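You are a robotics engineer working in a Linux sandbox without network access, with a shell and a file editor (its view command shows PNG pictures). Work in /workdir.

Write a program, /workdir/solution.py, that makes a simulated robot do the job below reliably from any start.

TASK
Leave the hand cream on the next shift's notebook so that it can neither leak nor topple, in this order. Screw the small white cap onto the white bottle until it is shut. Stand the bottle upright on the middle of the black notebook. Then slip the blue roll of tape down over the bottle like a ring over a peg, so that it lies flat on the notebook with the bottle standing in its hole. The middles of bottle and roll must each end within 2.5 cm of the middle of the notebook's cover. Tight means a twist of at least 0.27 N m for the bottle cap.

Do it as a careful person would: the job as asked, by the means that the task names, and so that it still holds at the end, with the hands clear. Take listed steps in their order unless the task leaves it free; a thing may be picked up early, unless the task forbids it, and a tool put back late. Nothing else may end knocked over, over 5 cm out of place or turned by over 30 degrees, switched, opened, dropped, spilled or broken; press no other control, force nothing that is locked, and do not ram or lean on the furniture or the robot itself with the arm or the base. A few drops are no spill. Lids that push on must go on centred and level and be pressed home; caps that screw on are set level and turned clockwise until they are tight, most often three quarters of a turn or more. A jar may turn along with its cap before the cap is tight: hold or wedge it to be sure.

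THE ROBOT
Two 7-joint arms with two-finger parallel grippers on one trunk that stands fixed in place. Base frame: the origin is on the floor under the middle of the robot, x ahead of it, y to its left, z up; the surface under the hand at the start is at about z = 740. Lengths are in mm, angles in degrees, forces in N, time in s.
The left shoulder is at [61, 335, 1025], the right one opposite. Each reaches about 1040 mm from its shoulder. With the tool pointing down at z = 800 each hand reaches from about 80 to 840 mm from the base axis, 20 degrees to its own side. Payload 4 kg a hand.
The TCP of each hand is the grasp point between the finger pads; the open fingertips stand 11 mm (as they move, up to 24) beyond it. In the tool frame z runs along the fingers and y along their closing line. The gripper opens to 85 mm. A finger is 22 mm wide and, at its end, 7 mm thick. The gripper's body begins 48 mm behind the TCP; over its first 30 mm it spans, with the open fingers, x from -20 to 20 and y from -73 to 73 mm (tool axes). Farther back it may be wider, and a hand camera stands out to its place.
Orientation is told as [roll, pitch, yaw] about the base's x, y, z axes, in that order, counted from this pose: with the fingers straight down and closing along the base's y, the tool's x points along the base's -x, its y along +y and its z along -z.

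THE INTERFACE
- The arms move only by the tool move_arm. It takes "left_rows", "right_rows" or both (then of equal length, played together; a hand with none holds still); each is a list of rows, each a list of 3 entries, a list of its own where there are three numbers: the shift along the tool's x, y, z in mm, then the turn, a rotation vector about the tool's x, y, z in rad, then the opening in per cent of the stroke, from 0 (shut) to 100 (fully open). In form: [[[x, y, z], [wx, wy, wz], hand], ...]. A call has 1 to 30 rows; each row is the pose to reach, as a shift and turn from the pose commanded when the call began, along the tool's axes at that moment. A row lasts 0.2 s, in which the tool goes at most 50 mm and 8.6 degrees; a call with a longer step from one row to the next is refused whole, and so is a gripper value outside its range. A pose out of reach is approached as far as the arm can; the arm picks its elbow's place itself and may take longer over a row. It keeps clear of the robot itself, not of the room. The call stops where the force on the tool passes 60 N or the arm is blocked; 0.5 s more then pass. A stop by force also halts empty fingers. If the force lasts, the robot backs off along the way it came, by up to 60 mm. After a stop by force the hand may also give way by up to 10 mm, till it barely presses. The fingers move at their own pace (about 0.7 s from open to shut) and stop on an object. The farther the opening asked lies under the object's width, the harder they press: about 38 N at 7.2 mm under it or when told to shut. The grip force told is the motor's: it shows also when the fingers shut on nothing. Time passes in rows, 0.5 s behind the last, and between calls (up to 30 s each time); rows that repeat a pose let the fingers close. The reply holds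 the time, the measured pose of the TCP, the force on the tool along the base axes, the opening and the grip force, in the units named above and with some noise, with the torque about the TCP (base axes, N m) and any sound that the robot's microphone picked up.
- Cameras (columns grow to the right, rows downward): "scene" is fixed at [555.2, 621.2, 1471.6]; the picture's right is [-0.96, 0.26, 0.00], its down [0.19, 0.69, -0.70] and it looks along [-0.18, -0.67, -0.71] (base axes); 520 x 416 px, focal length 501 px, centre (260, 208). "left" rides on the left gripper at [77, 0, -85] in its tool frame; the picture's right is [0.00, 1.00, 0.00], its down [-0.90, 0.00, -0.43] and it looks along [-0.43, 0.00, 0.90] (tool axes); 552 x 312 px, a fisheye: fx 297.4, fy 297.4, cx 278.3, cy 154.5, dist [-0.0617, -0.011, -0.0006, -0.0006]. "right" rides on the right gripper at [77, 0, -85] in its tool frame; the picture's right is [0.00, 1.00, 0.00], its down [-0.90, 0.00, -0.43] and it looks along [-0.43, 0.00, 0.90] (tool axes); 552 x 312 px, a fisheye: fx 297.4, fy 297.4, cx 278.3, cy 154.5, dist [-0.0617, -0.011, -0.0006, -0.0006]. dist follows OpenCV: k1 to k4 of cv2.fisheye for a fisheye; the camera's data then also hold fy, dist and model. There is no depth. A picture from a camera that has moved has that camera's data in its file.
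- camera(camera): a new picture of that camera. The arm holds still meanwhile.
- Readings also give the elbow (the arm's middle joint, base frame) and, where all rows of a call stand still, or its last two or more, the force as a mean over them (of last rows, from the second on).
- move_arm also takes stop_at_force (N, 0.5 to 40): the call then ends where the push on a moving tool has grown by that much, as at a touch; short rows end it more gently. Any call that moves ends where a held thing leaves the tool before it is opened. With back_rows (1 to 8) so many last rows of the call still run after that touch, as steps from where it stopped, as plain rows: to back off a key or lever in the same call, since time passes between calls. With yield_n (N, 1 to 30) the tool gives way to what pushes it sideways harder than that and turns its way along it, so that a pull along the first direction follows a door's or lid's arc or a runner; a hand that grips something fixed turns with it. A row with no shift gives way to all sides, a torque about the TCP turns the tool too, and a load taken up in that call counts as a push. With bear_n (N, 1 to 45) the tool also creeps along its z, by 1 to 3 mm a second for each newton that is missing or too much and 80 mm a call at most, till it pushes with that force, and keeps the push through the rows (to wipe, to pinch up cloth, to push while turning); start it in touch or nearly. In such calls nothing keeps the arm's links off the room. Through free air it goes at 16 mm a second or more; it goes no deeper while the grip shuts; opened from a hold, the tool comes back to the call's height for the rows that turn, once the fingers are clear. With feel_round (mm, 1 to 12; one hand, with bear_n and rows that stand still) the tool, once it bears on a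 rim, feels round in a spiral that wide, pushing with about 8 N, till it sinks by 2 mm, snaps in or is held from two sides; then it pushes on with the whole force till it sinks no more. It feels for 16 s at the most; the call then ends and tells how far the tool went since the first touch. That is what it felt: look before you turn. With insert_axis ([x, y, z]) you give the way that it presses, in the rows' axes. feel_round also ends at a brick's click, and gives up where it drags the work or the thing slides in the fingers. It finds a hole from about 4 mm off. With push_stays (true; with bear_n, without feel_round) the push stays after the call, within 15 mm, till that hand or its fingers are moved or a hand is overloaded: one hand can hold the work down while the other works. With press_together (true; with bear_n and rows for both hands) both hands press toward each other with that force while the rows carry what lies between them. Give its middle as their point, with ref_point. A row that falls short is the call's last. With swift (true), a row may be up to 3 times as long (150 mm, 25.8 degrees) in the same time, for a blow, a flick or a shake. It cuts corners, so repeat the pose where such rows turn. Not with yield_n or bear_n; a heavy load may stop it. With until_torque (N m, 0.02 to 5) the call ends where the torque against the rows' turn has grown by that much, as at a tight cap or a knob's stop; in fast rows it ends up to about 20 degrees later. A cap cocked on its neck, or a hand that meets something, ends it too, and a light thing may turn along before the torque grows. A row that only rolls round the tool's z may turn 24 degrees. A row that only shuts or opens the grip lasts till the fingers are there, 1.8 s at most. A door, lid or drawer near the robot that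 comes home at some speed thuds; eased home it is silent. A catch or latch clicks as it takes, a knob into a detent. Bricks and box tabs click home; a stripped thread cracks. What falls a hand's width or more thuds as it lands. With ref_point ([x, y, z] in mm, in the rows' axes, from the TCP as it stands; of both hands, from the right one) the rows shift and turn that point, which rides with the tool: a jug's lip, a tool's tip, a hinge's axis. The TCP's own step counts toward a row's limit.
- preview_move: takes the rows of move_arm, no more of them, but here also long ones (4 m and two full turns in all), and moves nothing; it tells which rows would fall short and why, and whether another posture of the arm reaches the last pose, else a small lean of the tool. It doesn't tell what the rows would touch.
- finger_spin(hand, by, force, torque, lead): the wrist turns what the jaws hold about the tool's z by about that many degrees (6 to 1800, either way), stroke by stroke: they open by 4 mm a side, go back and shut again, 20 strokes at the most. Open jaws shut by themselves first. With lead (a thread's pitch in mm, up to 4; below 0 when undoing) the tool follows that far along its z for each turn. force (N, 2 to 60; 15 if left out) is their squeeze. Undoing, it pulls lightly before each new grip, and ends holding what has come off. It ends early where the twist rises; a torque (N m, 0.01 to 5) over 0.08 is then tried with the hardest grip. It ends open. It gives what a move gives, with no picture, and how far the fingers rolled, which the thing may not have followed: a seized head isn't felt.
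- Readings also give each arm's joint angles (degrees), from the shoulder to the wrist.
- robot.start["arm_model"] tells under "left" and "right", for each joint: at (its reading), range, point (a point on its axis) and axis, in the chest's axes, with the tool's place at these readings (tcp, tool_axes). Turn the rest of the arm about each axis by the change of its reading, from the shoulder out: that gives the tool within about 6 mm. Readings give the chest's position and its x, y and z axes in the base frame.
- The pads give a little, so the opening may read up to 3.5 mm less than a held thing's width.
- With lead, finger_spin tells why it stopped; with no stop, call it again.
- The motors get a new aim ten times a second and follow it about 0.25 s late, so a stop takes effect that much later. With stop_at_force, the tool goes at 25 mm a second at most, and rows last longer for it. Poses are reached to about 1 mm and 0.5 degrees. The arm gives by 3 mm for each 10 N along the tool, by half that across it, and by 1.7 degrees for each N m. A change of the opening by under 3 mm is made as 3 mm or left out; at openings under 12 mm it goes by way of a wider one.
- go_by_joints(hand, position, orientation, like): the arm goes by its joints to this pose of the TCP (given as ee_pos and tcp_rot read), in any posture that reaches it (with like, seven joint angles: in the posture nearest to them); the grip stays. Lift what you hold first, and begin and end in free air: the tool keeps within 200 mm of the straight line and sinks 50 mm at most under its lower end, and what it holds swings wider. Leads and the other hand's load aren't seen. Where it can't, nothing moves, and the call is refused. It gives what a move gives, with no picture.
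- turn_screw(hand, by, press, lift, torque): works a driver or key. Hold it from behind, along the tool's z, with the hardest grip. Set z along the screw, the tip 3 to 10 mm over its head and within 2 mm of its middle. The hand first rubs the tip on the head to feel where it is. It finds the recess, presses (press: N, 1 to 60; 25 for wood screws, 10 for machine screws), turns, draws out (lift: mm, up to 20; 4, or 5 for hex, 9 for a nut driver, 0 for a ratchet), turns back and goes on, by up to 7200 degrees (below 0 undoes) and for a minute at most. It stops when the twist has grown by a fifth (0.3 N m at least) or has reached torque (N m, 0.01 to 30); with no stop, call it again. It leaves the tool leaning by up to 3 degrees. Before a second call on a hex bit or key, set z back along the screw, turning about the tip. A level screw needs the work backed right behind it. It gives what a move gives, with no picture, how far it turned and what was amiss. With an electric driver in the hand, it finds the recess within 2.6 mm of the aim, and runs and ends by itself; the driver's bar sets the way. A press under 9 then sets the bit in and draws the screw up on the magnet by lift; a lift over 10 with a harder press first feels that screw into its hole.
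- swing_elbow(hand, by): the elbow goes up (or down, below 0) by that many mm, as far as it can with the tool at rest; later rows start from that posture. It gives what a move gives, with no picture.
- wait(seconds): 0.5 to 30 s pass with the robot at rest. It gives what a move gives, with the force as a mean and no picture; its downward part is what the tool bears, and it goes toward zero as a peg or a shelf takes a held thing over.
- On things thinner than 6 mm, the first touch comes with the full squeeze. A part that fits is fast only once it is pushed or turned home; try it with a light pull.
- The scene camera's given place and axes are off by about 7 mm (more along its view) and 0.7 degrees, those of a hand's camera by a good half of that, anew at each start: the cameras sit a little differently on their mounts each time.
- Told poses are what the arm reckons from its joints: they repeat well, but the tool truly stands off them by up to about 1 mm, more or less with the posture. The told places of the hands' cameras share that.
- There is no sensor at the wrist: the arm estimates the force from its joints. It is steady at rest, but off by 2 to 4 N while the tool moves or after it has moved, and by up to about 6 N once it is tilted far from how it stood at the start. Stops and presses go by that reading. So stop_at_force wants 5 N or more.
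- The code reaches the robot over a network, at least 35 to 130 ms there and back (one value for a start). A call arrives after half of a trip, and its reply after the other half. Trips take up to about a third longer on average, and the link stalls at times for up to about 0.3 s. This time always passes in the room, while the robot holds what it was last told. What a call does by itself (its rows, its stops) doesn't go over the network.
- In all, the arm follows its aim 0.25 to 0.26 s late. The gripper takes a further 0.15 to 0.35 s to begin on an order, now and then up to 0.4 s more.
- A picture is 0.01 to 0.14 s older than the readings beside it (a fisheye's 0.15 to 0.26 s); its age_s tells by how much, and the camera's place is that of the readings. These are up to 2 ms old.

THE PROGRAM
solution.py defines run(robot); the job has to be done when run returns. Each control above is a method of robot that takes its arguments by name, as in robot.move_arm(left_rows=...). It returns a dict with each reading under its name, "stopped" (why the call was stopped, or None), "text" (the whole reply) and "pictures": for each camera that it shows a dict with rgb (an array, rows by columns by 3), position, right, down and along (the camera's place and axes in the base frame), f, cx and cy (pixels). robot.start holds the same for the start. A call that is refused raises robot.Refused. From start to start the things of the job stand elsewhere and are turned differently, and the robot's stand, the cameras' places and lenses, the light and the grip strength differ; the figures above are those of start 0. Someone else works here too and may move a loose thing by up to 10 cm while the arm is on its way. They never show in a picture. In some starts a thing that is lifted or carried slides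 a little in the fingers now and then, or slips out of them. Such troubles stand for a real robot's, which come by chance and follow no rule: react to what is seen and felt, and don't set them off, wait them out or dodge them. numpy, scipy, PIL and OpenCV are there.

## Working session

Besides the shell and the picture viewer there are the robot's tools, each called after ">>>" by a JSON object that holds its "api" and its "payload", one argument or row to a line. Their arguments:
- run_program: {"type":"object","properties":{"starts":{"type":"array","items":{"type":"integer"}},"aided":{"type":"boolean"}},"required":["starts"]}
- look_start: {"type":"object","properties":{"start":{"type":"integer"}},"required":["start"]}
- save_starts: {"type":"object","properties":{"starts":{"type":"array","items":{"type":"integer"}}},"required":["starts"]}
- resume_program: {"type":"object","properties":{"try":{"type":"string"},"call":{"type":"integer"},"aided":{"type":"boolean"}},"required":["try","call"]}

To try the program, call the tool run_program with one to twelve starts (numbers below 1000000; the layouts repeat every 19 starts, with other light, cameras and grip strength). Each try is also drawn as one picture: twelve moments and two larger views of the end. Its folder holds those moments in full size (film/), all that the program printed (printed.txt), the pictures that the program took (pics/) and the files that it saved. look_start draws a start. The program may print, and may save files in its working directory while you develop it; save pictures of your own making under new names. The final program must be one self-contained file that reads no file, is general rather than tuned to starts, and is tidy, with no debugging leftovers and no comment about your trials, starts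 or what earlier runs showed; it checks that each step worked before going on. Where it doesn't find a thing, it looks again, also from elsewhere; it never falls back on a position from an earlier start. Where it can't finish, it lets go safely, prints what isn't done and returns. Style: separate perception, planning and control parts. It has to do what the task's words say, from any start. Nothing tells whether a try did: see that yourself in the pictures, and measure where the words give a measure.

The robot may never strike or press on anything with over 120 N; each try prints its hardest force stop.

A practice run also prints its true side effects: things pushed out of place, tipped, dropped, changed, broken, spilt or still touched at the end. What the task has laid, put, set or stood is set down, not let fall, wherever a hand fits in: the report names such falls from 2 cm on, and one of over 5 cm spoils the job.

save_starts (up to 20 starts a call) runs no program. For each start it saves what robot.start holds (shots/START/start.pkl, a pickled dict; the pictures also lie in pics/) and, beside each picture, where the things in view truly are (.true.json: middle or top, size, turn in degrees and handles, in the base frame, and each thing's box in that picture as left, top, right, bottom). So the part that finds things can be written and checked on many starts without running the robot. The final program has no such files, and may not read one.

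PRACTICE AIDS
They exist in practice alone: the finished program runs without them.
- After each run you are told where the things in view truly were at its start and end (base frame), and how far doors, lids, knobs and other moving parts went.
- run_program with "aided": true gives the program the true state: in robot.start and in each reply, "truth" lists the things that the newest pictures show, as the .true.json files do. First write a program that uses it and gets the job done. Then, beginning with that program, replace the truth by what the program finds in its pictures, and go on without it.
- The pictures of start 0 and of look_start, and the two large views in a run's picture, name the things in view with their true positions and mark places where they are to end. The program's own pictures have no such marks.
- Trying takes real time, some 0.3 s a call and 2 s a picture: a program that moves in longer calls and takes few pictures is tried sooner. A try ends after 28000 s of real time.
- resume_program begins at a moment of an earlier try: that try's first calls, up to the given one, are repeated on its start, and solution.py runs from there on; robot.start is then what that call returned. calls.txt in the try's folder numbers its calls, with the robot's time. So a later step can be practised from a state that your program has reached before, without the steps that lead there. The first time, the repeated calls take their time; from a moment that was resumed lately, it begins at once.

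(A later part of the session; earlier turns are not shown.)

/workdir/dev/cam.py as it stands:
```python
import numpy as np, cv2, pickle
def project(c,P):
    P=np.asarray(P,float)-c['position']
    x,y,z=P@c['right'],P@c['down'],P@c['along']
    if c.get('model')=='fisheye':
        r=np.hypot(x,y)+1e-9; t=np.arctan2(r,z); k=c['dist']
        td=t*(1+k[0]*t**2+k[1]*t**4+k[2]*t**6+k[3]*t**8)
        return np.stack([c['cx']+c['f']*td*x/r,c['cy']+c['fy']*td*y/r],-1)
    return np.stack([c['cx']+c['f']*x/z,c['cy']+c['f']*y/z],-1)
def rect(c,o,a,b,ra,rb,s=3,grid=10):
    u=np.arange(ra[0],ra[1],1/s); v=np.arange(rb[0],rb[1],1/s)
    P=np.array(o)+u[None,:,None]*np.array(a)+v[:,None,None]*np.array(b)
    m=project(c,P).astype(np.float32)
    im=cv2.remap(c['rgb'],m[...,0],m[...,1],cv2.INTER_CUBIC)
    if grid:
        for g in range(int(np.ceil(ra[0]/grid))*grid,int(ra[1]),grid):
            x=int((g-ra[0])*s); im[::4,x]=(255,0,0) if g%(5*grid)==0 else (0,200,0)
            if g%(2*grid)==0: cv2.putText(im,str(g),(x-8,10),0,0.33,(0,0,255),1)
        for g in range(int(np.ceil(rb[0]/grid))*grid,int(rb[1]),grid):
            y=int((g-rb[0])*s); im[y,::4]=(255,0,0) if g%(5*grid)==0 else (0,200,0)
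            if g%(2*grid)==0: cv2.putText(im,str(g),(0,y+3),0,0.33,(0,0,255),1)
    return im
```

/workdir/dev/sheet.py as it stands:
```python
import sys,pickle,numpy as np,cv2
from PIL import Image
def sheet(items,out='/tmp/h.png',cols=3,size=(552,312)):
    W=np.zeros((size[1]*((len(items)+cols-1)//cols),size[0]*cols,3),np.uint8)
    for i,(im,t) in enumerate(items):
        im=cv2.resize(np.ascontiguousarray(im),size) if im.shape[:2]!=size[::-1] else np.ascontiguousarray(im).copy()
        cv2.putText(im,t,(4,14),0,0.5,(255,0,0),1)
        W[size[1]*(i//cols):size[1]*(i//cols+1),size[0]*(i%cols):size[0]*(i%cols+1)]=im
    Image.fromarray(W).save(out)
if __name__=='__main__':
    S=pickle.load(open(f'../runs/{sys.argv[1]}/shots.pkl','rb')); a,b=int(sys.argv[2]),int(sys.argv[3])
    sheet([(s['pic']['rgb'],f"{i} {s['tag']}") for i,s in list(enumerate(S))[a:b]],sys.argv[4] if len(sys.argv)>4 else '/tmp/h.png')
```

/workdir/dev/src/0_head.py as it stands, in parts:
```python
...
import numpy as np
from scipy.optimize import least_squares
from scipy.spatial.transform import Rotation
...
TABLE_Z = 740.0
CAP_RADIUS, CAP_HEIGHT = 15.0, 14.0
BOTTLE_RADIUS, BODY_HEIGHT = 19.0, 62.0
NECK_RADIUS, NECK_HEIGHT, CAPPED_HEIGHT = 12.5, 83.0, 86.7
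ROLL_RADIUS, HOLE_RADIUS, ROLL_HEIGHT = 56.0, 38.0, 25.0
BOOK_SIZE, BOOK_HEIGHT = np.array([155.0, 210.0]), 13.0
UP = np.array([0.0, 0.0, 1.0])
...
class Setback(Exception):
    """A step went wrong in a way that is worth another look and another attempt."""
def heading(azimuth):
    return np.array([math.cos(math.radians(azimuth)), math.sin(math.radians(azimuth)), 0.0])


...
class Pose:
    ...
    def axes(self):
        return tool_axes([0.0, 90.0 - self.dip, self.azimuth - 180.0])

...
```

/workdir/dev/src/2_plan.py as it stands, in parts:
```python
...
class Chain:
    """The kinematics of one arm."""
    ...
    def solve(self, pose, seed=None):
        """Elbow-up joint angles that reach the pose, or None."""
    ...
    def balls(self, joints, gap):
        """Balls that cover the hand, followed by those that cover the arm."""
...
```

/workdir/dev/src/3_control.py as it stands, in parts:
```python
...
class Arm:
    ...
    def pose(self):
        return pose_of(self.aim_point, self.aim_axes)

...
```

View /tmp/h1.png

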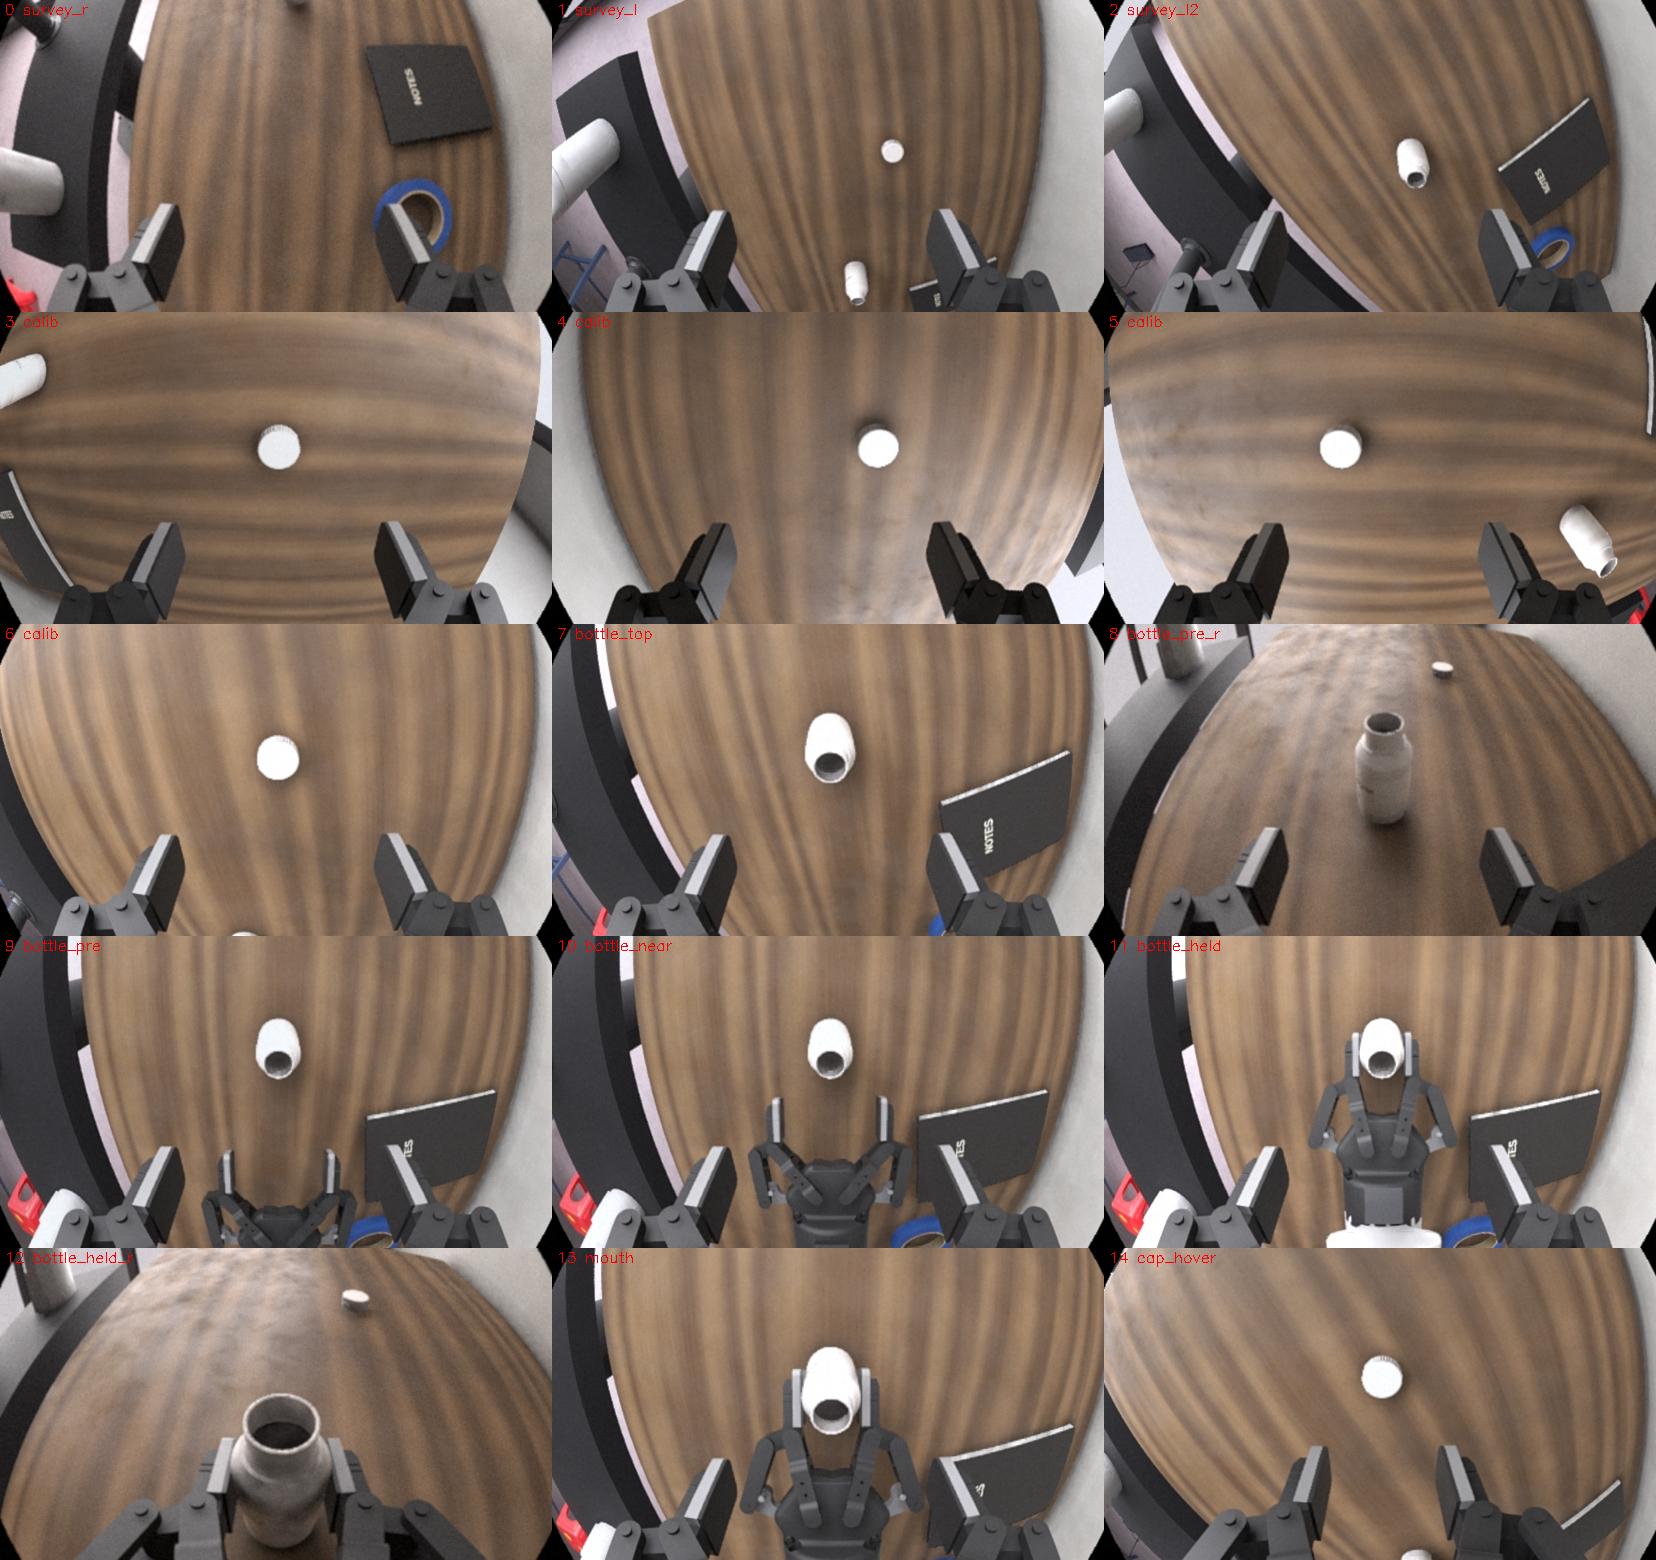

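View /tmp/h2.png

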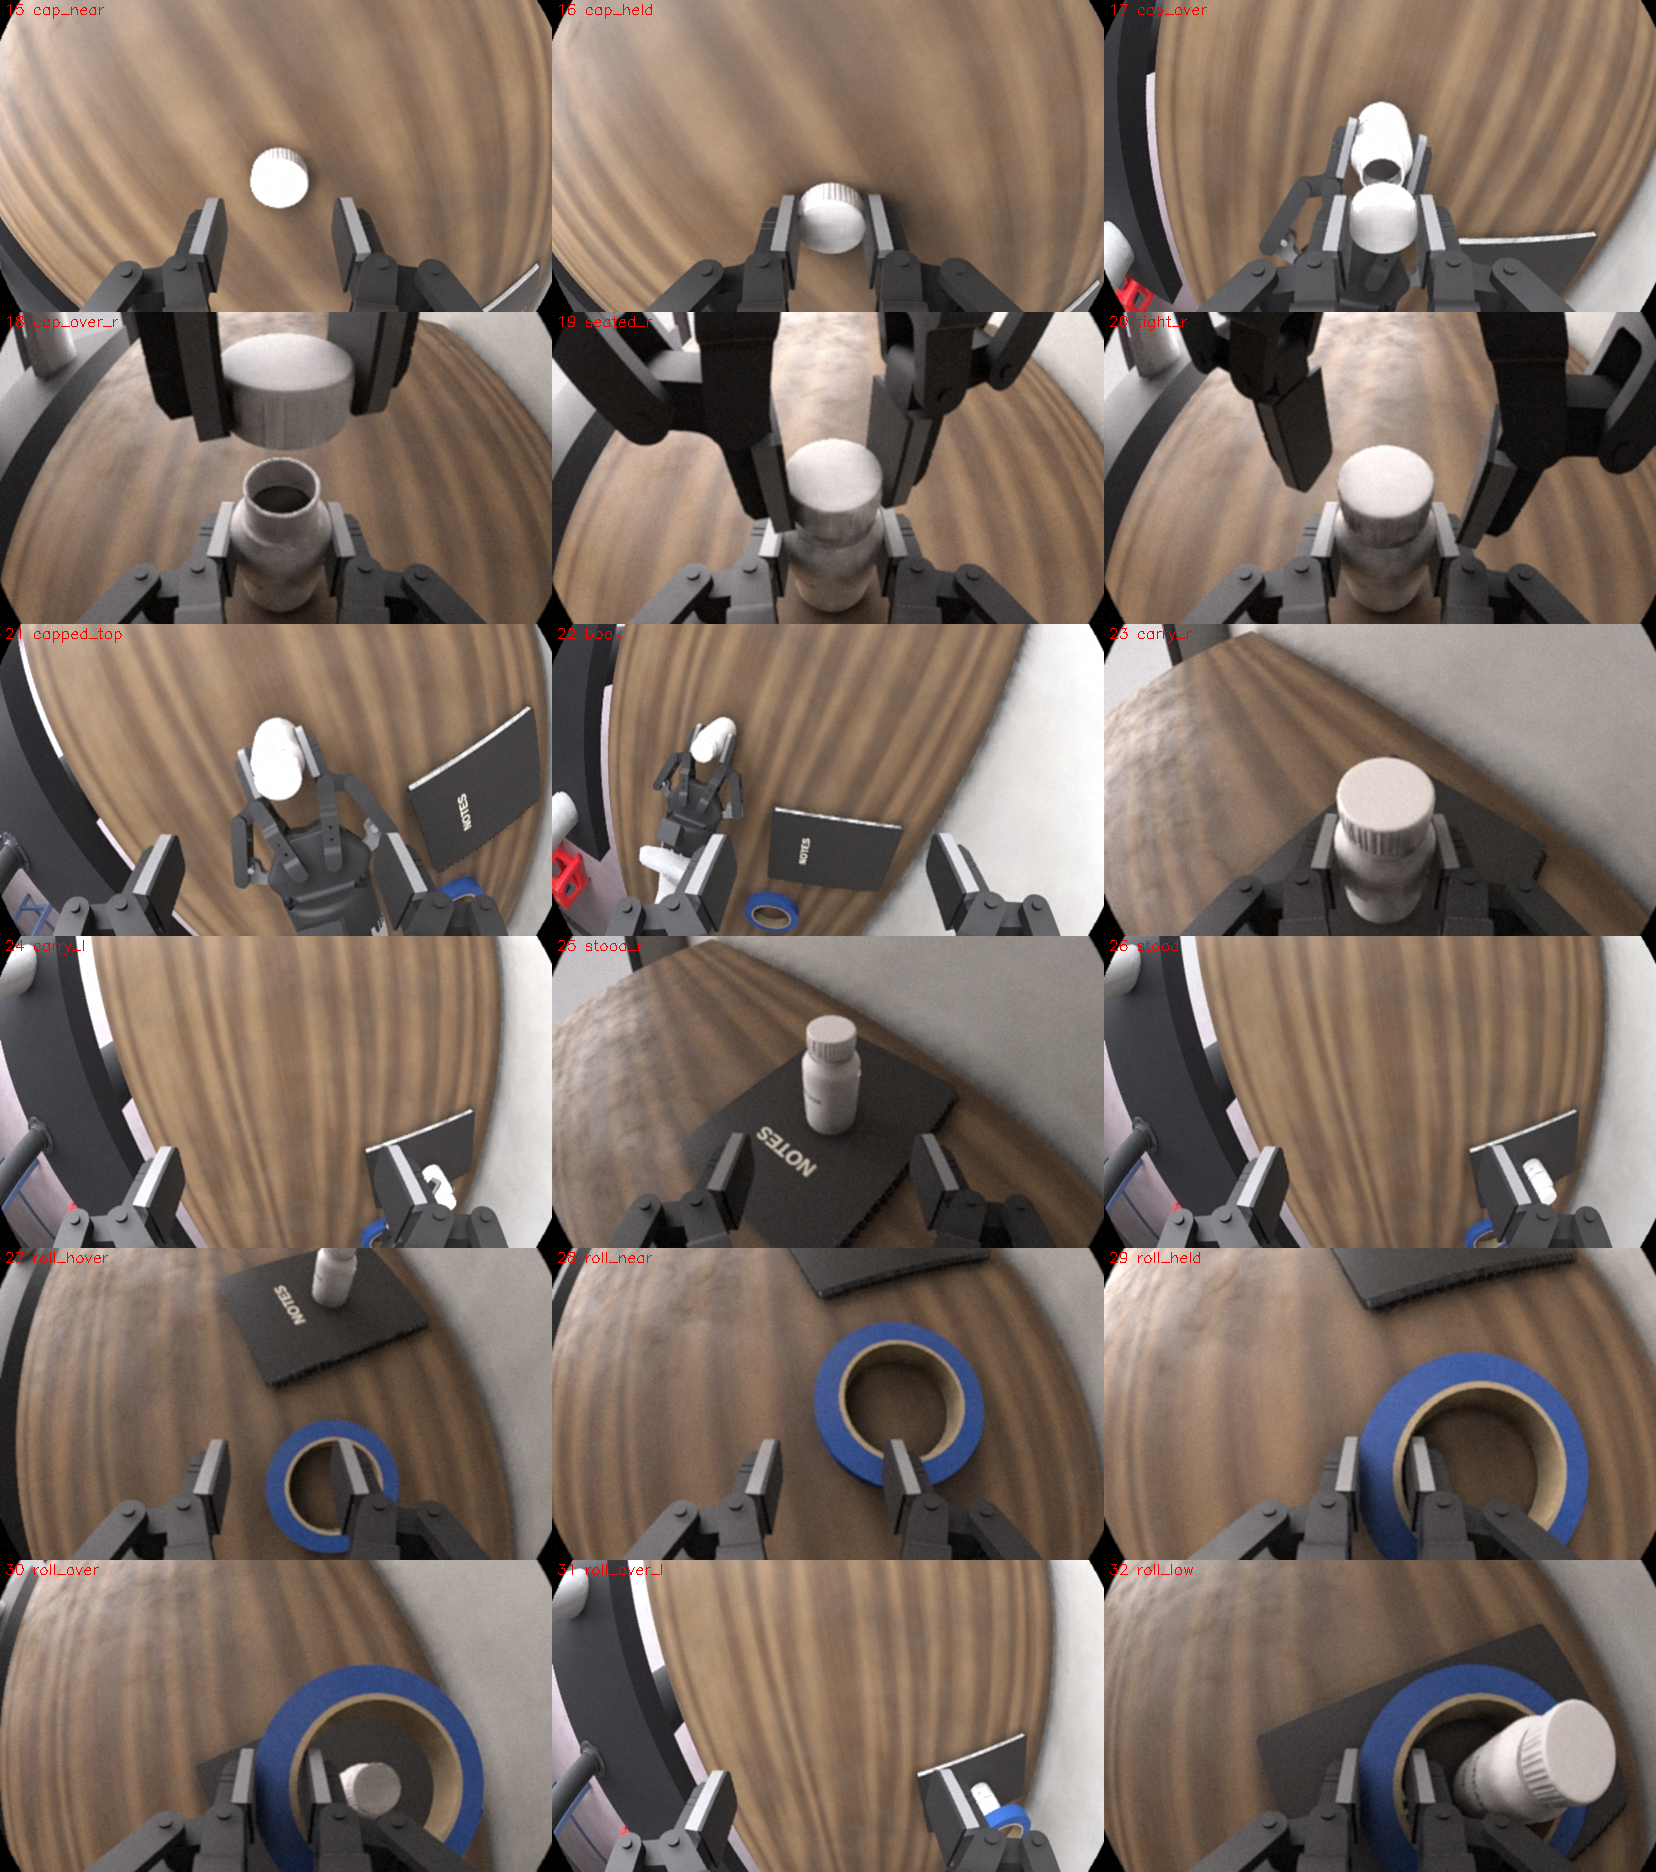

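```bash
cd /workdir/dev; cat > crops.py <<'EOF'
import pickle,sys,numpy as np,cv2
from sheet import sheet
runs=['006_start17','007_start1','007_start6','007_start7','007_start11','007_start18']
items=[]
for tag,(cx,cy) in (('mouth',(278,145)),('cap_near',(278,180)),('cap_held',(278,215)),('cap_over',(278,195))):
    for r in runs:
        S=pickle.load(open(f'../runs/{r}/shots.pkl','rb')); s=[x for x in S if x['tag']==tag][-1]
        im=s['pic']['rgb'][cy-64:cy+64,cx-64:cx+64]
        items.append((cv2.resize(im,(288,288),interpolation=cv2.INTER_CUBIC),r[4:]+' '+tag))
sheet(items,'/tmp/h.png',6,(288,288))
print({k:v for k,v in s['pic'].items() if k!='rgb'}); print(s['truth']); print(s['read'])
EOF
python crops.py
```

```text
{'position': array([377.2, 278.2, 961.9]), 'right': array([0.9965, 0.0832, 0.0014]), 'down': array([ 0.0745, -0.8991,  0.4316]), 'along': array([ 0.0372, -0.4299, -0.9021]), 'f': 297.4, 'cx': 278.3, 'cy': 154.5, 'fy': 297.4, 'dist': array([-0.0617, -0.011 , -0.0006, -0.0006]), 'model': 'fisheye', 'age_s': 0.21}
{'bottle': {'name': 'hand cream bottle', 'centre': [384.0, 201.0, 782.0], 'size': [38.0, 38.0, 83.0], 'yaw': 13.0, 'tilt': 0, 'foot_top_z': [740.0, 823.0]}, 'notebook': {'name': 'notebook', 'centre': [428.0, 49.0, 746.0], 'size': [155.0, 210.0, 13.0], 'yaw': 71.0, 'tilt': 0, 'foot_top_z': [740.0, 753.0]}, 'roll': {'name': 'masking tape', 'centre': [573.0, -358.0, 752.0], 'size': [112.0, 112.0, 25.0], 'yaw': 51.0, 'tilt': 0, 'foot_top_z': [740.0, 765.0]}, 'cap': {'name': 'bottle cap', 'centre': [384.0, 201.0, 859.0], 'size': [30.0, 30.0, 14.0], 'yaw': 125.0, 'tilt': 0, 'foot_top_z': [852.0, 866.0]}}
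{'time': 117.9, 'left_ee_pos': [384.1, 200.9, 877.6], 'left_tcp_rot': [0.1, 0.0, -85.2], 'left_wrist_force': [4.2, 0.3, -0.4], 'left_moment': [0.07, 0.58, 0.04], 'left_finger_gap': 29.1, 'left_grasp_force': 31.5, 'left_joint angles': [4.4, 21.1, -22.0, 118.4, 11.6, 42.5, -128.4], 'left_elbow': [208.9, 323.9, 1418.0], 'right_ee_pos': [383.6, 193.2, 791.2], 'right_tcp_rot': [-0.8, 68.0, -100.6], 'right_wrist_force': [-2.3, 3.2, 1.6], 'right_moment': [-0.33, 0.18, -0.16], 'right_finger_gap': 37.2, 'right_grasp_force': 31.1, 'right_joint angles': [21.4, 67.2, -26.6, 118.4, 35.6, -53.9, 22.9], 'right_elbow': [422.1, -195.0, 1189.8], 'left_mean force': [2.58, 0.58, -1.9], 'right_mean force': [-2.2, 3.23, 1.52]}
```

View /tmp/h.png

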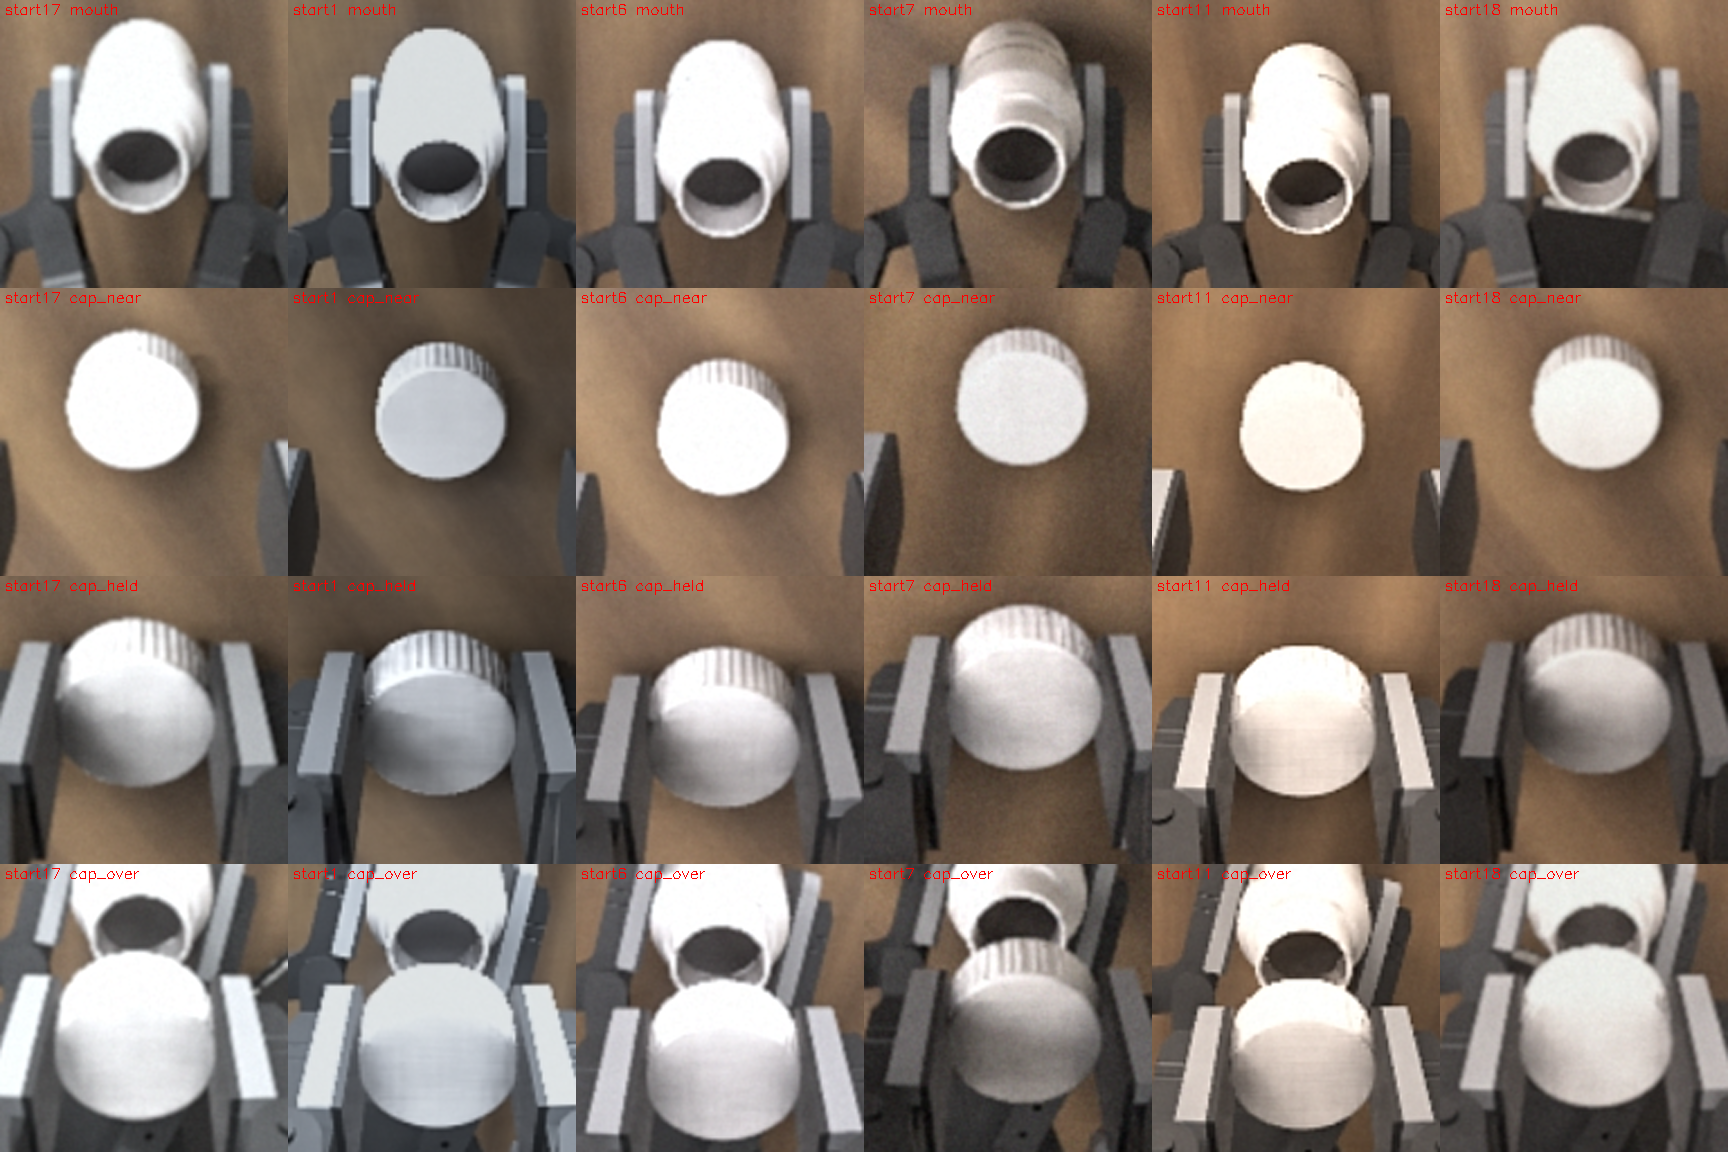

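```bash
cd /workdir/dev; cat > tcol.py <<'EOF'
import pickle,json,glob
exec(open('src/0_head.py').read()+open('src/2_plan.py').read())
from cam import project
np.set_printoptions(precision=2,suppress=True)
runs=['006_start17','007_start1','007_start6','007_start7','007_start11','007_start18']
def col(pic,P):
    m=project(pic,P); ok=(m[:,0]>20)&(m[:,0]<530)&(m[:,1]>2)&(m[:,1]<205)
    if ok.sum()<3: return None
    m=m[ok].round().astype(int); return pic['rgb'][m[:,1],m[:,0]].astype(float)
rng=np.random.default_rng(0)
def f(c,w=None):
    if c is None: return '-'
    wa=(c[:,0]-c[:,2])/(c.sum(1)+15)
    if w is None: return f"wood {np.median(c,0).round()} warm {np.percentile(wa,[5,50,95])} B95 {np.percentile(c[:,2],97)/np.median(c[:,2]):.2f} R5 {np.percentile(c[:,0],3)/np.median(c[:,0]):.2f}"
    return f"{np.median(c,0)/w} w{np.median(wa):.2f}"
for r in runs:
    S=pickle.load(open(f'../runs/{r}/shots.pkl','rb'))
    for s in S:
        if s['tag'] not in('survey_r','survey_l','survey_l2','book','roll_hover','stood_r'): continue
        p=s['pic']; T=s['truth']
        P=np.c_[rng.uniform(260,760,3000),rng.uniform(-550,450,3000),np.full(3000,740)]
        for t in T.values(): P=P[np.linalg.norm(P[:,:2]-t['centre'][:2],axis=1)>max(t['size'])*.7+20]
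        w=col(p,P); out=f"{r[9:]} {s['tag'][-7:]} {f(w)}"; w=np.median(w,0)
        for n,t in T.items():
            a=rng.uniform(0,6.28,50); rad={'cap':8,'bottle':5,'roll':48,'notebook':60}[n]; z={'bottle':t['foot_top_z'][0]+30}.get(n,t['foot_top_z'][1])
            c=col(p,np.c_[t['centre'][0]+rad*np.cos(a),t['centre'][1]+rad*np.sin(a),np.full(50,z)])
            if c is not None: out+=f" | {n[:3]} {f(c,w)}"
        print(out)
EOF
python tcol.py
```

```text
17 urvey_r wood [109.  90.  75.] warm [0.07 0.12 0.14] B95 1.57 R5 0.76 | not [0.45 0.53 0.64] w0.01 | rol [0.39 0.72 1.56] w-0.32
17 urvey_l wood [123. 101.  81.] warm [0.11 0.13 0.14] B95 1.35 R5 0.67 | bot [2.07 2.52 3.15] w0.00 | cap [1.96 2.41 3.03] w-0.00
17 rvey_l2 wood [162. 138. 110.] warm [0.1  0.12 0.14] B95 1.28 R5 0.69 | bot [0.26 0.3  0.37] w0.01 | not [0.39 0.45 0.56] w0.00
17 book wood [177. 151. 121.] warm [-0.02  0.12  0.14] B95 2.11 R5 0.57 | not [0.37 0.43 0.55] w0.00
17 stood_r wood [223. 216. 215.] warm [-0.    0.01  0.09] B95 1.13 R5 0.48 | bot [0.51 0.49 0.48] w0.03 | not [0.39 0.4  0.42] w0.01 | cap [0.99 1.01 1.02] w0.00
17 l_hover wood [146. 128. 115.] warm [0.01 0.08 0.13] B95 1.90 R5 0.67 | not [0.62 0.71 0.81] w-0.01 | rol [0.34 0.58 1.13] w-0.30
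1 urvey_r wood [90. 76. 64.] warm [0.09 0.11 0.14] B95 1.31 R5 0.69 | not [0.34 0.4  0.48] w0.01 | rol [0.48 0.92 2.03] w-0.34
1 urvey_l wood [91. 77. 64.] warm [0.1  0.11 0.13] B95 1.70 R5 0.55 | cap [2.07 2.48 3.08] w-0.02
1 rvey_l2 wood [114.  97.  81.] warm [0.09 0.11 0.12] B95 1.63 R5 0.65 | bot [2.02 2.4  2.95] w-0.01 | not [0.39 0.45 0.56] w-0.01
1 book wood [99. 85. 71.] warm [0.08 0.1  0.12] B95 1.31 R5 0.70 | rol [0.53 0.93 1.99] w-0.31
1 stood_r wood [154. 146. 144.] warm [-0.    0.02  0.12] B95 1.65 R5 0.44 | bot [0.65 0.69 0.67] w0.02 | not [0.3  0.31 0.32] w0.01 | cap [0.96 1.   1.  ] w0.01
1 l_hover wood [95. 79. 68.] warm [0.07 0.11 0.14] B95 1.71 R5 0.65 | bot [1.59 1.9  2.21] w0.00 | not [0.37 0.43 0.49] w0.02 | rol [0.54 1.   2.1 ] w-0.32
6 urvey_r wood [133. 109.  91.] warm [0.08 0.12 0.15] B95 1.47 R5 0.80 | not [0.44 0.5  0.58] w0.03 | rol [0.43 0.73 1.48] w-0.28
6 urvey_l wood [116.  94.  76.] warm [0.11 0.13 0.15] B95 1.30 R5 0.78 | cap [2.02 2.45 3.07] w0.00
6 rvey_l2 wood [130. 106.  86.] warm [0.09 0.13 0.15] B95 1.47 R5 0.76 | bot [1.96 2.4  2.95] w0.00 | not [0.38 0.46 0.57] w0.01
6 book wood [136. 110.  90.] warm [-0.01  0.13  0.14] B95 1.24 R5 0.48 | bot [1.87 2.31 2.83] w0.00 | cap [1.87 2.32 2.83] w0.00
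6 stood_r wood [142. 124. 114.] warm [0.03 0.07 0.14] B95 1.61 R5 0.70 | bot [0.67 0.71 0.75] w0.03 | not [0.41 0.44 0.47] w0.03 | cap [1.39 1.51 1.6 ] w0.03
6 l_hover wood [153. 132. 120.] warm [0.05 0.08 0.13] B95 1.36 R5 0.72 | bot [0.69 0.75 0.8 ] w0.04 | not [0.42 0.46 0.5 ] w0.02 | rol [0.36 0.58 1.05] w-0.27
7 urvey_r wood [127.  98.  77.] warm [0.09 0.15 0.18] B95 1.82 R5 0.80 | not [0.55 0.65 0.82] w0.03 | rol [0.42 0.77 1.66] w-0.27
7 urvey_l wood [120.  96.  76.] warm [0.11 0.14 0.16] B95 1.38 R5 0.77 | bot [2.05 2.49 3.14] w0.01 | cap [2.03 2.48 3.11] w0.01
7 rvey_l2 wood [166. 135. 107.] warm [0.09 0.14 0.16] B95 1.67 R5 0.73 | not [0.44 0.5  0.63] w0.02
11 urvey_r wood [111.  85.  66.] warm [0.13 0.16 0.19] B95 1.30 R5 0.80 | not [1.12 1.35 1.7 ] w0.03
11 urvey_l wood [128.  97.  73.] warm [0.16 0.17 0.19] B95 1.33 R5 0.72 | bot [1.99 2.63 3.49] w0.00 | cap [1.98 2.6  3.27] w0.02
11 rvey_l2 wood [151. 115.  86.] warm [0.14 0.17 0.19] B95 1.50 R5 0.79 | not [0.51 0.6  0.76] w0.05
11 book wood [127.  98.  74.] warm [0.   0.17 0.19] B95 3.45 R5 0.65 | not [0.54 0.64 0.79] w0.05
11 stood_r wood [202. 178. 164.] warm [0.02 0.07 0.15] B95 1.36 R5 0.56 | bot [0.6  0.6  0.59] w0.07 | not [0.55 0.57 0.58] w0.04 | cap [1.15 1.28 1.36] w0.01
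11 l_hover wood [156. 127. 106.] warm [0.01 0.13 0.18] B95 2.39 R5 0.67 | bot [0.94 1.02 1.1 ] w0.08 | not [1.31 1.5  1.75] w0.03 | rol [0.45 0.74 1.43] w-0.24
18 urvey_r wood [122.  94.  76.] warm [0.09 0.14 0.17] B95 1.62 R5 0.80 | rol [0.59 0.88 1.7 ] w-0.19
18 urvey_l wood [115.  90.  69.] warm [0.14 0.16 0.18] B95 1.29 R5 0.79 | cap [2.02 2.52 3.2 ] w0.02
18 rvey_l2 wood [120.  93.  69.] warm [0.11 0.16 0.18] B95 1.71 R5 0.78 | bot [1.52 1.82 2.29] w0.05 | not [0.5  0.6  0.78] w0.03
18 book wood [136. 106.  80.] warm [0.02 0.16 0.18] B95 2.48 R5 0.79 | not [0.45 0.53 0.68] w0.03
18 stood_r wood [126. 100.  87.] warm [0.05 0.11 0.16] B95 2.13 R5 0.75 | bot [1.01 1.14 1.25] w0.05 | not [0.94 1.11 1.3 ] w0.01 | cap [2.02 2.53 2.93] w0.00
18 l_hover wood [139. 116. 104.] warm [0.02 0.1  0.16] B95 2.24 R5 0.73 | bot [0.86 0.92 0.98] w0.06 | not [1.46 1.66 1.9 ] w0.01 | rol [0.46 0.74 1.41] w-0.26 | cap [1.79 2.1  2.37] w0.01
```

```bash
cd /workdir/dev; cat > src/1_see.py <<'EOF'


# ----------------------------------------------------------------------------------
# Perception
# ----------------------------------------------------------------------------------

TABLE_SEARCH = ((120.0, 960.0), (-760.0, 760.0))
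LENS_ANGLE = math.radians(59.0)     # the picture is black beyond this
LEAST_SCORE = 0.55
AROUND = np.array([heading(angle) for angle in np.arange(0.0, 360.0, 6.0)])


def ramp(values, zero, one):
    return np.clip((values - zero) / (one - zero), 0.0, 1.0)


def grid(xs, ys, step):
    x, y = np.meshgrid(np.arange(*xs, step), np.arange(*ys, step), indexing="ij")
    return np.stack([x, y, np.full_like(x, TABLE_Z)], axis=-1)


class Camera:
    """A fisheye camera; `mount` is the shift and the turn by which it is off its told pose."""

    def __init__(self, picture, mount):
        told = np.array([picture["right"], picture["down"], picture["along"]], float).T
        self.eye = np.array(picture["position"]) + told @ mount[:3]
        self.axes = told @ Rotation.from_rotvec(mount[3:], degrees=True).as_matrix()
        self.focal = np.array([picture["f"], picture["fy"]])
        self.centre = np.array([picture["cx"], picture["cy"]])
        self.angles = np.linspace(0.0, 1.3, 261)
        self.spreads = self.angles * np.polyval([*picture["dist"][::-1], 1.0], self.angles ** 2)

    def pixels(self, points):
        local = (points - self.eye) @ self.axes
        aside = np.linalg.norm(local[..., :2], axis=-1) + 1e-9
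        spread = np.interp(np.arctan2(aside, local[..., 2]), self.angles, self.spreads)
        return self.centre + self.focal * local[..., :2] * (spread / aside)[..., None]

    def rays(self, pixels):
        flat = (pixels - self.centre) / self.focal
        spread = np.linalg.norm(flat, axis=-1, keepdims=True) + 1e-9
        angle = np.interp(spread, self.spreads, self.angles)
        return np.concatenate([flat / spread * np.sin(angle), np.cos(angle)], axis=-1) @ self.axes.T

    def points_at(self, pixels, z):
        rays = self.rays(pixels)
        return self.eye + rays * ((z - self.eye[2]) / rays[..., 2])[..., None]


class View:
    """A picture, sorted into colours; `blockers` are balls that may hide things in it."""

    def __init__(self, picture, mount, blockers):
        self.picture, self.camera = picture, Camera(picture, mount)
        rgb = cv2.GaussianBlur(picture["rgb"].astype(np.float32), (0, 0), 0.6)
        self.free_depth = self.depth_of(blockers, rgb.shape[:2])
        soft = cv2.GaussianBlur(rgb, (0, 0), 1.0)
        warmth = (soft[..., 0] - soft[..., 2]) / (soft.sum(axis=2) + 15.0)
        woody = (warmth > 0.08) & (warmth < 0.25) & (self.free_depth > 0.0)
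        if woody.mean() < 0.02:
            raise Setback("the picture does not show the table")
        wood, wood_warmth = np.median(rgb[woody], axis=0), np.median(warmth[woody])
        blue = ramp(warmth, -0.06, -0.2)
        plain = ramp(wood_warmth - warmth, 0.035, 0.095) * (1.0 - blue)
        self.maps = {"warmth": warmth, "blue": blue, "plain": plain,
                     "light": rgb[..., 2] / (1.5 * wood[2]),
                     "white": plain * ramp(rgb[..., 2] / wood[2], 1.0, 1.5),
                     "black": plain * ramp(rgb[..., 0] / wood[0], 1.0, 0.7)}

    def depth_of(self, balls, shape):
        """For each pixel, how far its ray goes before it meets a ball."""
        rays = self.camera.rays(np.indices(shape)[::-1].transpose(1, 2, 0)).astype(np.float32)
        depth = np.where(rays @ self.camera.axes[:, 2] > math.cos(LENS_ANGLE), 1e4, 0.0)
        for *centre, radius in balls:
            toward = np.array(centre) - self.camera.eye
            tangent = toward @ toward - radius ** 2
            if tangent > 0.0:
                along = rays @ toward.astype(np.float32)
                met = along > math.sqrt(tangent)
                depth[met] = np.minimum(depth[met], along[met] - np.sqrt(along[met] ** 2 - tangent))
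        return depth

    def sample(self, name, points):
        """The named map's values at these points, NaN where they are not in sight."""
        where = np.moveaxis(self.camera.pixels(points), -1, 0)[::-1]
        values = map_coordinates(self.maps[name], where, order=1, cval=np.nan)
        free = map_coordinates(self.free_depth, where, order=0, cval=0.0)
        return np.where(np.linalg.norm(points - self.camera.eye, axis=-1) < free, values, np.nan)

    def edges(self, name, points, outward, width):
        """How far outward of each point the map falls off most steeply, and by how much."""
        offsets = np.linspace(-width, width, 33)
        values = self.sample(name, points[:, None] + offsets[:, None] * outward[:, None])
        fall = np.maximum(values[:, :-1] - values[:, 1:], 0.0)
        fall[np.isnan(fall).any(axis=1)] = 0.0
        middles = (offsets[:-1] + offsets[1:]) / 2.0
        peak = middles[fall.argmax(axis=1)]
        near = (np.abs(middles - peak[:, None]) < 0.35 * width) * fall
        sharp = near ** 2 + 1e-12
        return sharp @ middles / sharp.sum(axis=1), near.sum(axis=1)


class Round:
    """The look of an upright round thing, given by the (height, radius) of its corners."""

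    turns = [0.0]

    def __init__(self, colour, edge_map, band, corners):
        self.colour, self.fill, self.edge_map, self.band = colour, colour, edge_map, band
        self.heights, self.radii = np.array(corners, float).T

    def core(self, feet):
        return feet + self.heights[-1] / 2.0 * UP

    def outline(self, eye, feet, _turn):
        """For each foot, points of the outline as seen from the eye; and their normals."""
        aside = (feet - eye) @ AROUND.T
        below = eye[2] - feet[:, 2, None] - self.heights
        corner = ((aside[:, :, None] + self.radii) / below[:, None]).argmax(axis=2)[..., None]
        return feet[:, None] + self.radii[corner] * AROUND + self.heights[corner] * UP, AROUND


class Mouth(Round):
    """The open bottle from close by, where the dark hole within its rim counts too."""

    def outline(self, eye, feet, turn):
        points, normals = super().outline(eye, feet, turn)
        rim = feet[:, None] + MOUTH_RADIUS * AROUND + NECK_HEIGHT * UP
        return np.concatenate([points, rim], axis=1), np.r_[normals, -AROUND]


class Ring(Round):
    def core(self, feet):
        return feet[:, None] + (ROLL_RADIUS - 7.0) * AROUND[::5] + ROLL_HEIGHT * UP


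class Book:
    turns = np.arange(0.0, 180.0, 6.0)
    colour, fill, edge_map, band = "plain", "black", "plain", 14.0

    def core(self, feet):
        return feet[:, None] + 62.0 * AROUND[::5] + BOOK_HEIGHT * UP

    def outline(self, eye, feet, turn):
        points, normals = [], []
        for side in range(4):
            out, along = heading(turn + 90.0 * side), heading(turn + 90.0 * side + 90.0)
            depth, length = np.roll(BOOK_SIZE, side) / 2.0
            points += [depth * out + share * length * along for share in np.linspace(-0.85, 0.85, 12)]
            normals += [out] * 12
        points, normals = feet[:, None] + np.array(points), np.array(normals)
        averted = ((points - eye) * normals).sum(axis=2, keepdims=True) > 0.0
        return points + averted * BOOK_HEIGHT * UP, normals


BODY = [(1.5, BOTTLE_RADIUS), (BODY_HEIGHT, BOTTLE_RADIUS)]
OPEN_BOTTLE = [*BODY, (NECK_HEIGHT, NECK_RADIUS)]
SHAPES = {
    "cap": Round("white", "light", 5.0, [(0.0, CAP_RADIUS), (CAP_HEIGHT, CAP_RADIUS)]),
    "bottle": Round("white", "light", 5.0, OPEN_BOTTLE),
    "mouth": Mouth("white", "light", 2.5, OPEN_BOTTLE),
    "capped bottle": Round("white", "light", 5.0, [*BODY, (CAPPED_HEIGHT, CAP_RADIUS)]),
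    "roll": Ring("blue", "blue", 7.0, [(0.0, ROLL_RADIUS), (ROLL_HEIGHT, ROLL_RADIUS)]),
    "notebook": Book(),
}


@dataclass
class Sighting:
    foot: np.ndarray
    turn: float = 0.0
    score: float = 0.0


def outline_scores(view, shape, feet, turn):
    """For each foot, the share of the outline that has the thing's colour on its inside alone."""
    points, normals = shape.outline(view.camera.eye, feet, turn)
    inside = view.sample(shape.colour, points - shape.band * normals)
    outside = view.sample(shape.colour, points + shape.band * normals)
    contrast = inside * (1.0 - outside)
    seen = np.isfinite(contrast).sum(axis=1)
    return np.nansum(contrast, axis=1) / np.maximum(seen, 0.75 * len(normals))


def refine(view, shape, guess):
    """Shifts (and turns) the outline onto the edges that lie near it."""
    foot, turn = guess.foot.astype(float), guess.turn
    for width in shape.band * np.array([1.3, 1.0, 0.7, 0.7]):
        points, normals = shape.outline(view.camera.eye, foot[None], turn)
        offsets, falls = view.edges(shape.edge_map, points[0], normals, width)
        levers = np.cross(points[0] - foot, normals)[:, 2] / 100.0
        rates = np.c_[normals[:, :2], levers, np.ones(len(normals))]
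        trust, step = ramp(falls, 0.1, 0.4), np.zeros(4)
        for _ in range(6):
            weights = trust / (1.0 + ((offsets - rates @ step) / (0.2 * width)) ** 2)
            weighted = rates.T * weights
            step = np.linalg.solve(weighted @ rates + np.diag([0.1, 0.1, 0.1, 2.0]), weighted @ offsets)
        foot[:2] += step[:2]
        turn += math.degrees(step[2] / 100.0)
    return Sighting(foot, turn, float(outline_scores(view, shape, foot[None], turn)[0]))


def find(view, shape, feet):
    """The best match of the shape among these places of its foot, or None."""
    filled = view.sample(shape.fill, shape.core(feet)).reshape(len(feet), -1)
    seen = np.maximum(np.isfinite(filled).sum(axis=1), 0.6 * filled.shape[1])
    feet = feet[np.nansum(filled, axis=1) > 0.45 * seen]
    if len(feet) == 0:
        return None
    scores = np.array([outline_scores(view, shape, feet, turn) for turn in shape.turns])
    turn, place = np.unravel_index(scores.argmax(), scores.shape)
    sighting = refine(view, shape, Sighting(feet[place], shape.turns[turn]))
    return sighting if sighting.score >= LEAST_SCORE else None


def table_edges(view):
    """The x of the table's near and far edge; None for one that is not in sight."""
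    points = grid(*TABLE_SEARCH, 4.0)
    plain = view.sample("plain", points)
    seen = np.isfinite(plain).sum(axis=1)
    wood = np.nansum(1.0 - plain, axis=1)
    wooden = np.flatnonzero(wood > np.maximum(0.3 * seen, 8.0))
    if len(wooden) < 20:
        return None, None
    run = max(np.split(wooden, np.flatnonzero(np.diff(wooden) > 8) + 1), key=len)
    return tuple(float(points[edge, 0, 0]) if 0 <= past < len(seen) and seen[past] > 25 else None
                 for edge, past in ((run[0], run[0] - 5), (run[-1], run[-1] + 5)))


def fit_mount(views, feet):
    """A camera's mount, from its views of the cap; None if the cap did not lie still."""
    shape, samples = SHAPES["cap"], []
    for view, foot in zip(views, feet):
        points, normals = shape.outline(view.camera.eye, foot[None], 0.0)
        offsets, falls = view.edges(shape.edge_map, points[0], normals, 2.5)
        found = (points[0] + offsets[:, None] * normals)[falls > 0.2]
        samples.append((view.picture, view.camera.pixels(found), found[:, 2]))

    def misfits(unknowns):
        mount, middle, radius = unknowns[:6], unknowns[6:8], unknowns[8]
        rims = np.concatenate([Camera(picture, mount).points_at(pixels, z) for picture, pixels, z in samples])
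        likely = np.r_[mount[:3] / 3.0, mount[3:] / 0.3, (radius - CAP_RADIUS) / 0.3]
        return np.r_[np.linalg.norm(rims[:, :2] - middle, axis=1) - radius, 0.6 * likely]

    first = np.r_[np.zeros(6), np.mean(feet, axis=0)[:2], CAP_RADIUS]
    fit = least_squares(misfits, least_squares(misfits, first).x, loss="soft_l1", f_scale=0.5)
    return fit.x[:6] if np.percentile(np.abs(fit.fun), 85) < 1.0 else None
EOF
sed -i 's/^from scipy.optimize/from scipy.ndimage import map_coordinates\nfrom scipy.optimize/; s/^NECK_RADIUS, NECK_HEIGHT, CAPPED_HEIGHT = 12.5, 83.0, 86.7/NECK_RADIUS, MOUTH_RADIUS, NECK_HEIGHT, CAPPED_HEIGHT = 12.5, 10.7, 83.0, 86.7/' src/0_head.py
cat > tsee.py <<'EOF'
import pickle,json,glob,time,sys
exec(open('src/0_head.py').read()+open('src/1_see.py').read()+open('src/2_plan.py').read())
np.set_printoptions(precision=1,suppress=True,linewidth=200)
runs=['006_start17','007_start1','007_start6','007_start7','007_start11','007_start18']
st=pickle.load(open('../shots/0/start.pkl','rb'))
CH={h:Chain(st['arm_model'][h],np.array(st['chest position'])) for h in('left','right')}
def mkview(s,mount=np.zeros(6)):
    r=s['read']; B=np.concatenate([CH[h].balls(np.array(r[h+'_joint angles']),r[h+'_finger_gap']) for h in CH])
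    return View(s['pic'],mount,B)
def feet(shape,z=740):
    g=grid(*TABLE_SEARCH,shape.band*0.7).reshape(-1,3); g[:,2]=z; return g
def load(r): return pickle.load(open(f'../runs/{r}/shots.pkl','rb'))
if __name__=='__main__':
  for r in runs:
    S=load(r); cal=[s for s in S if s['tag']=='calib']; vs=[mkview(s) for s in cal]
    fs=[find(v,SHAPES['cap'],feet(SHAPES['cap'])) for v in vs]
    m=fit_mount(vs,[f.foot for f in fs]); print('=====',r,'mount',np.round(m,2).tolist(),[f.foot[:2]-cal[0]['truth']['cap']['centre'][:2] for f in fs])
    for s in S:
        if s['tag'] in('cap_over_r','seated_r','tight_r','bottle_held_r','bottle_pre_r','carry_r','cap_over'): continue
        t=time.time(); v=mkview(s,m if s['hand']=='left' else np.zeros(6)); T=s['truth']; capped=T['cap']['centre'][2]>800
        out=f"{s['tag']:11s}"
        for n in ('cap','bottle','notebook','roll'):
            if n=='cap' and capped or s['hand']=='right' and n!='roll': continue
            sh=SHAPES['capped bottle' if n=='bottle' and capped else n]; f=find(v,sh,feet(sh,T[n]['foot_top_z'][0]))
            if f: 
                e=f.foot[:2]-T[n]['centre'][:2]; out+=f" {n[:3]} {e} {f.score:.2f}"+('!!!' if np.abs(e).max()>8 else '')
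                if s['tag']=='mouth' and n=='bottle': out+=f" M {refine(v,SHAPES['mouth'],f).foot[:2]-T[n]['centre'][:2]}"
        if s['tag'].startswith('survey'): out+=f' edges {table_edges(v)}'
        if len(out)>12: print(out,f'{time.time()-t:.1f}s' if time.time()-t>2 else '')
EOF
python tsee.py 2>&1 | cut -c1-170
```

```text
Traceback (most recent call last):
  File "/workdir/dev/tsee.py", line 17, in <module>
    m=fit_mount(vs,[f.foot for f in fs]); print('=====',r,'mount',np.round(m,2).tolist(),[f.foot[:2]-cal[0]['truth']['cap']['centre'][:2] for f in fs])
                                                                  ~~~~~~~~^^^^^
TypeError: unsupported operand type(s) for *: 'NoneType' and 'float'
```

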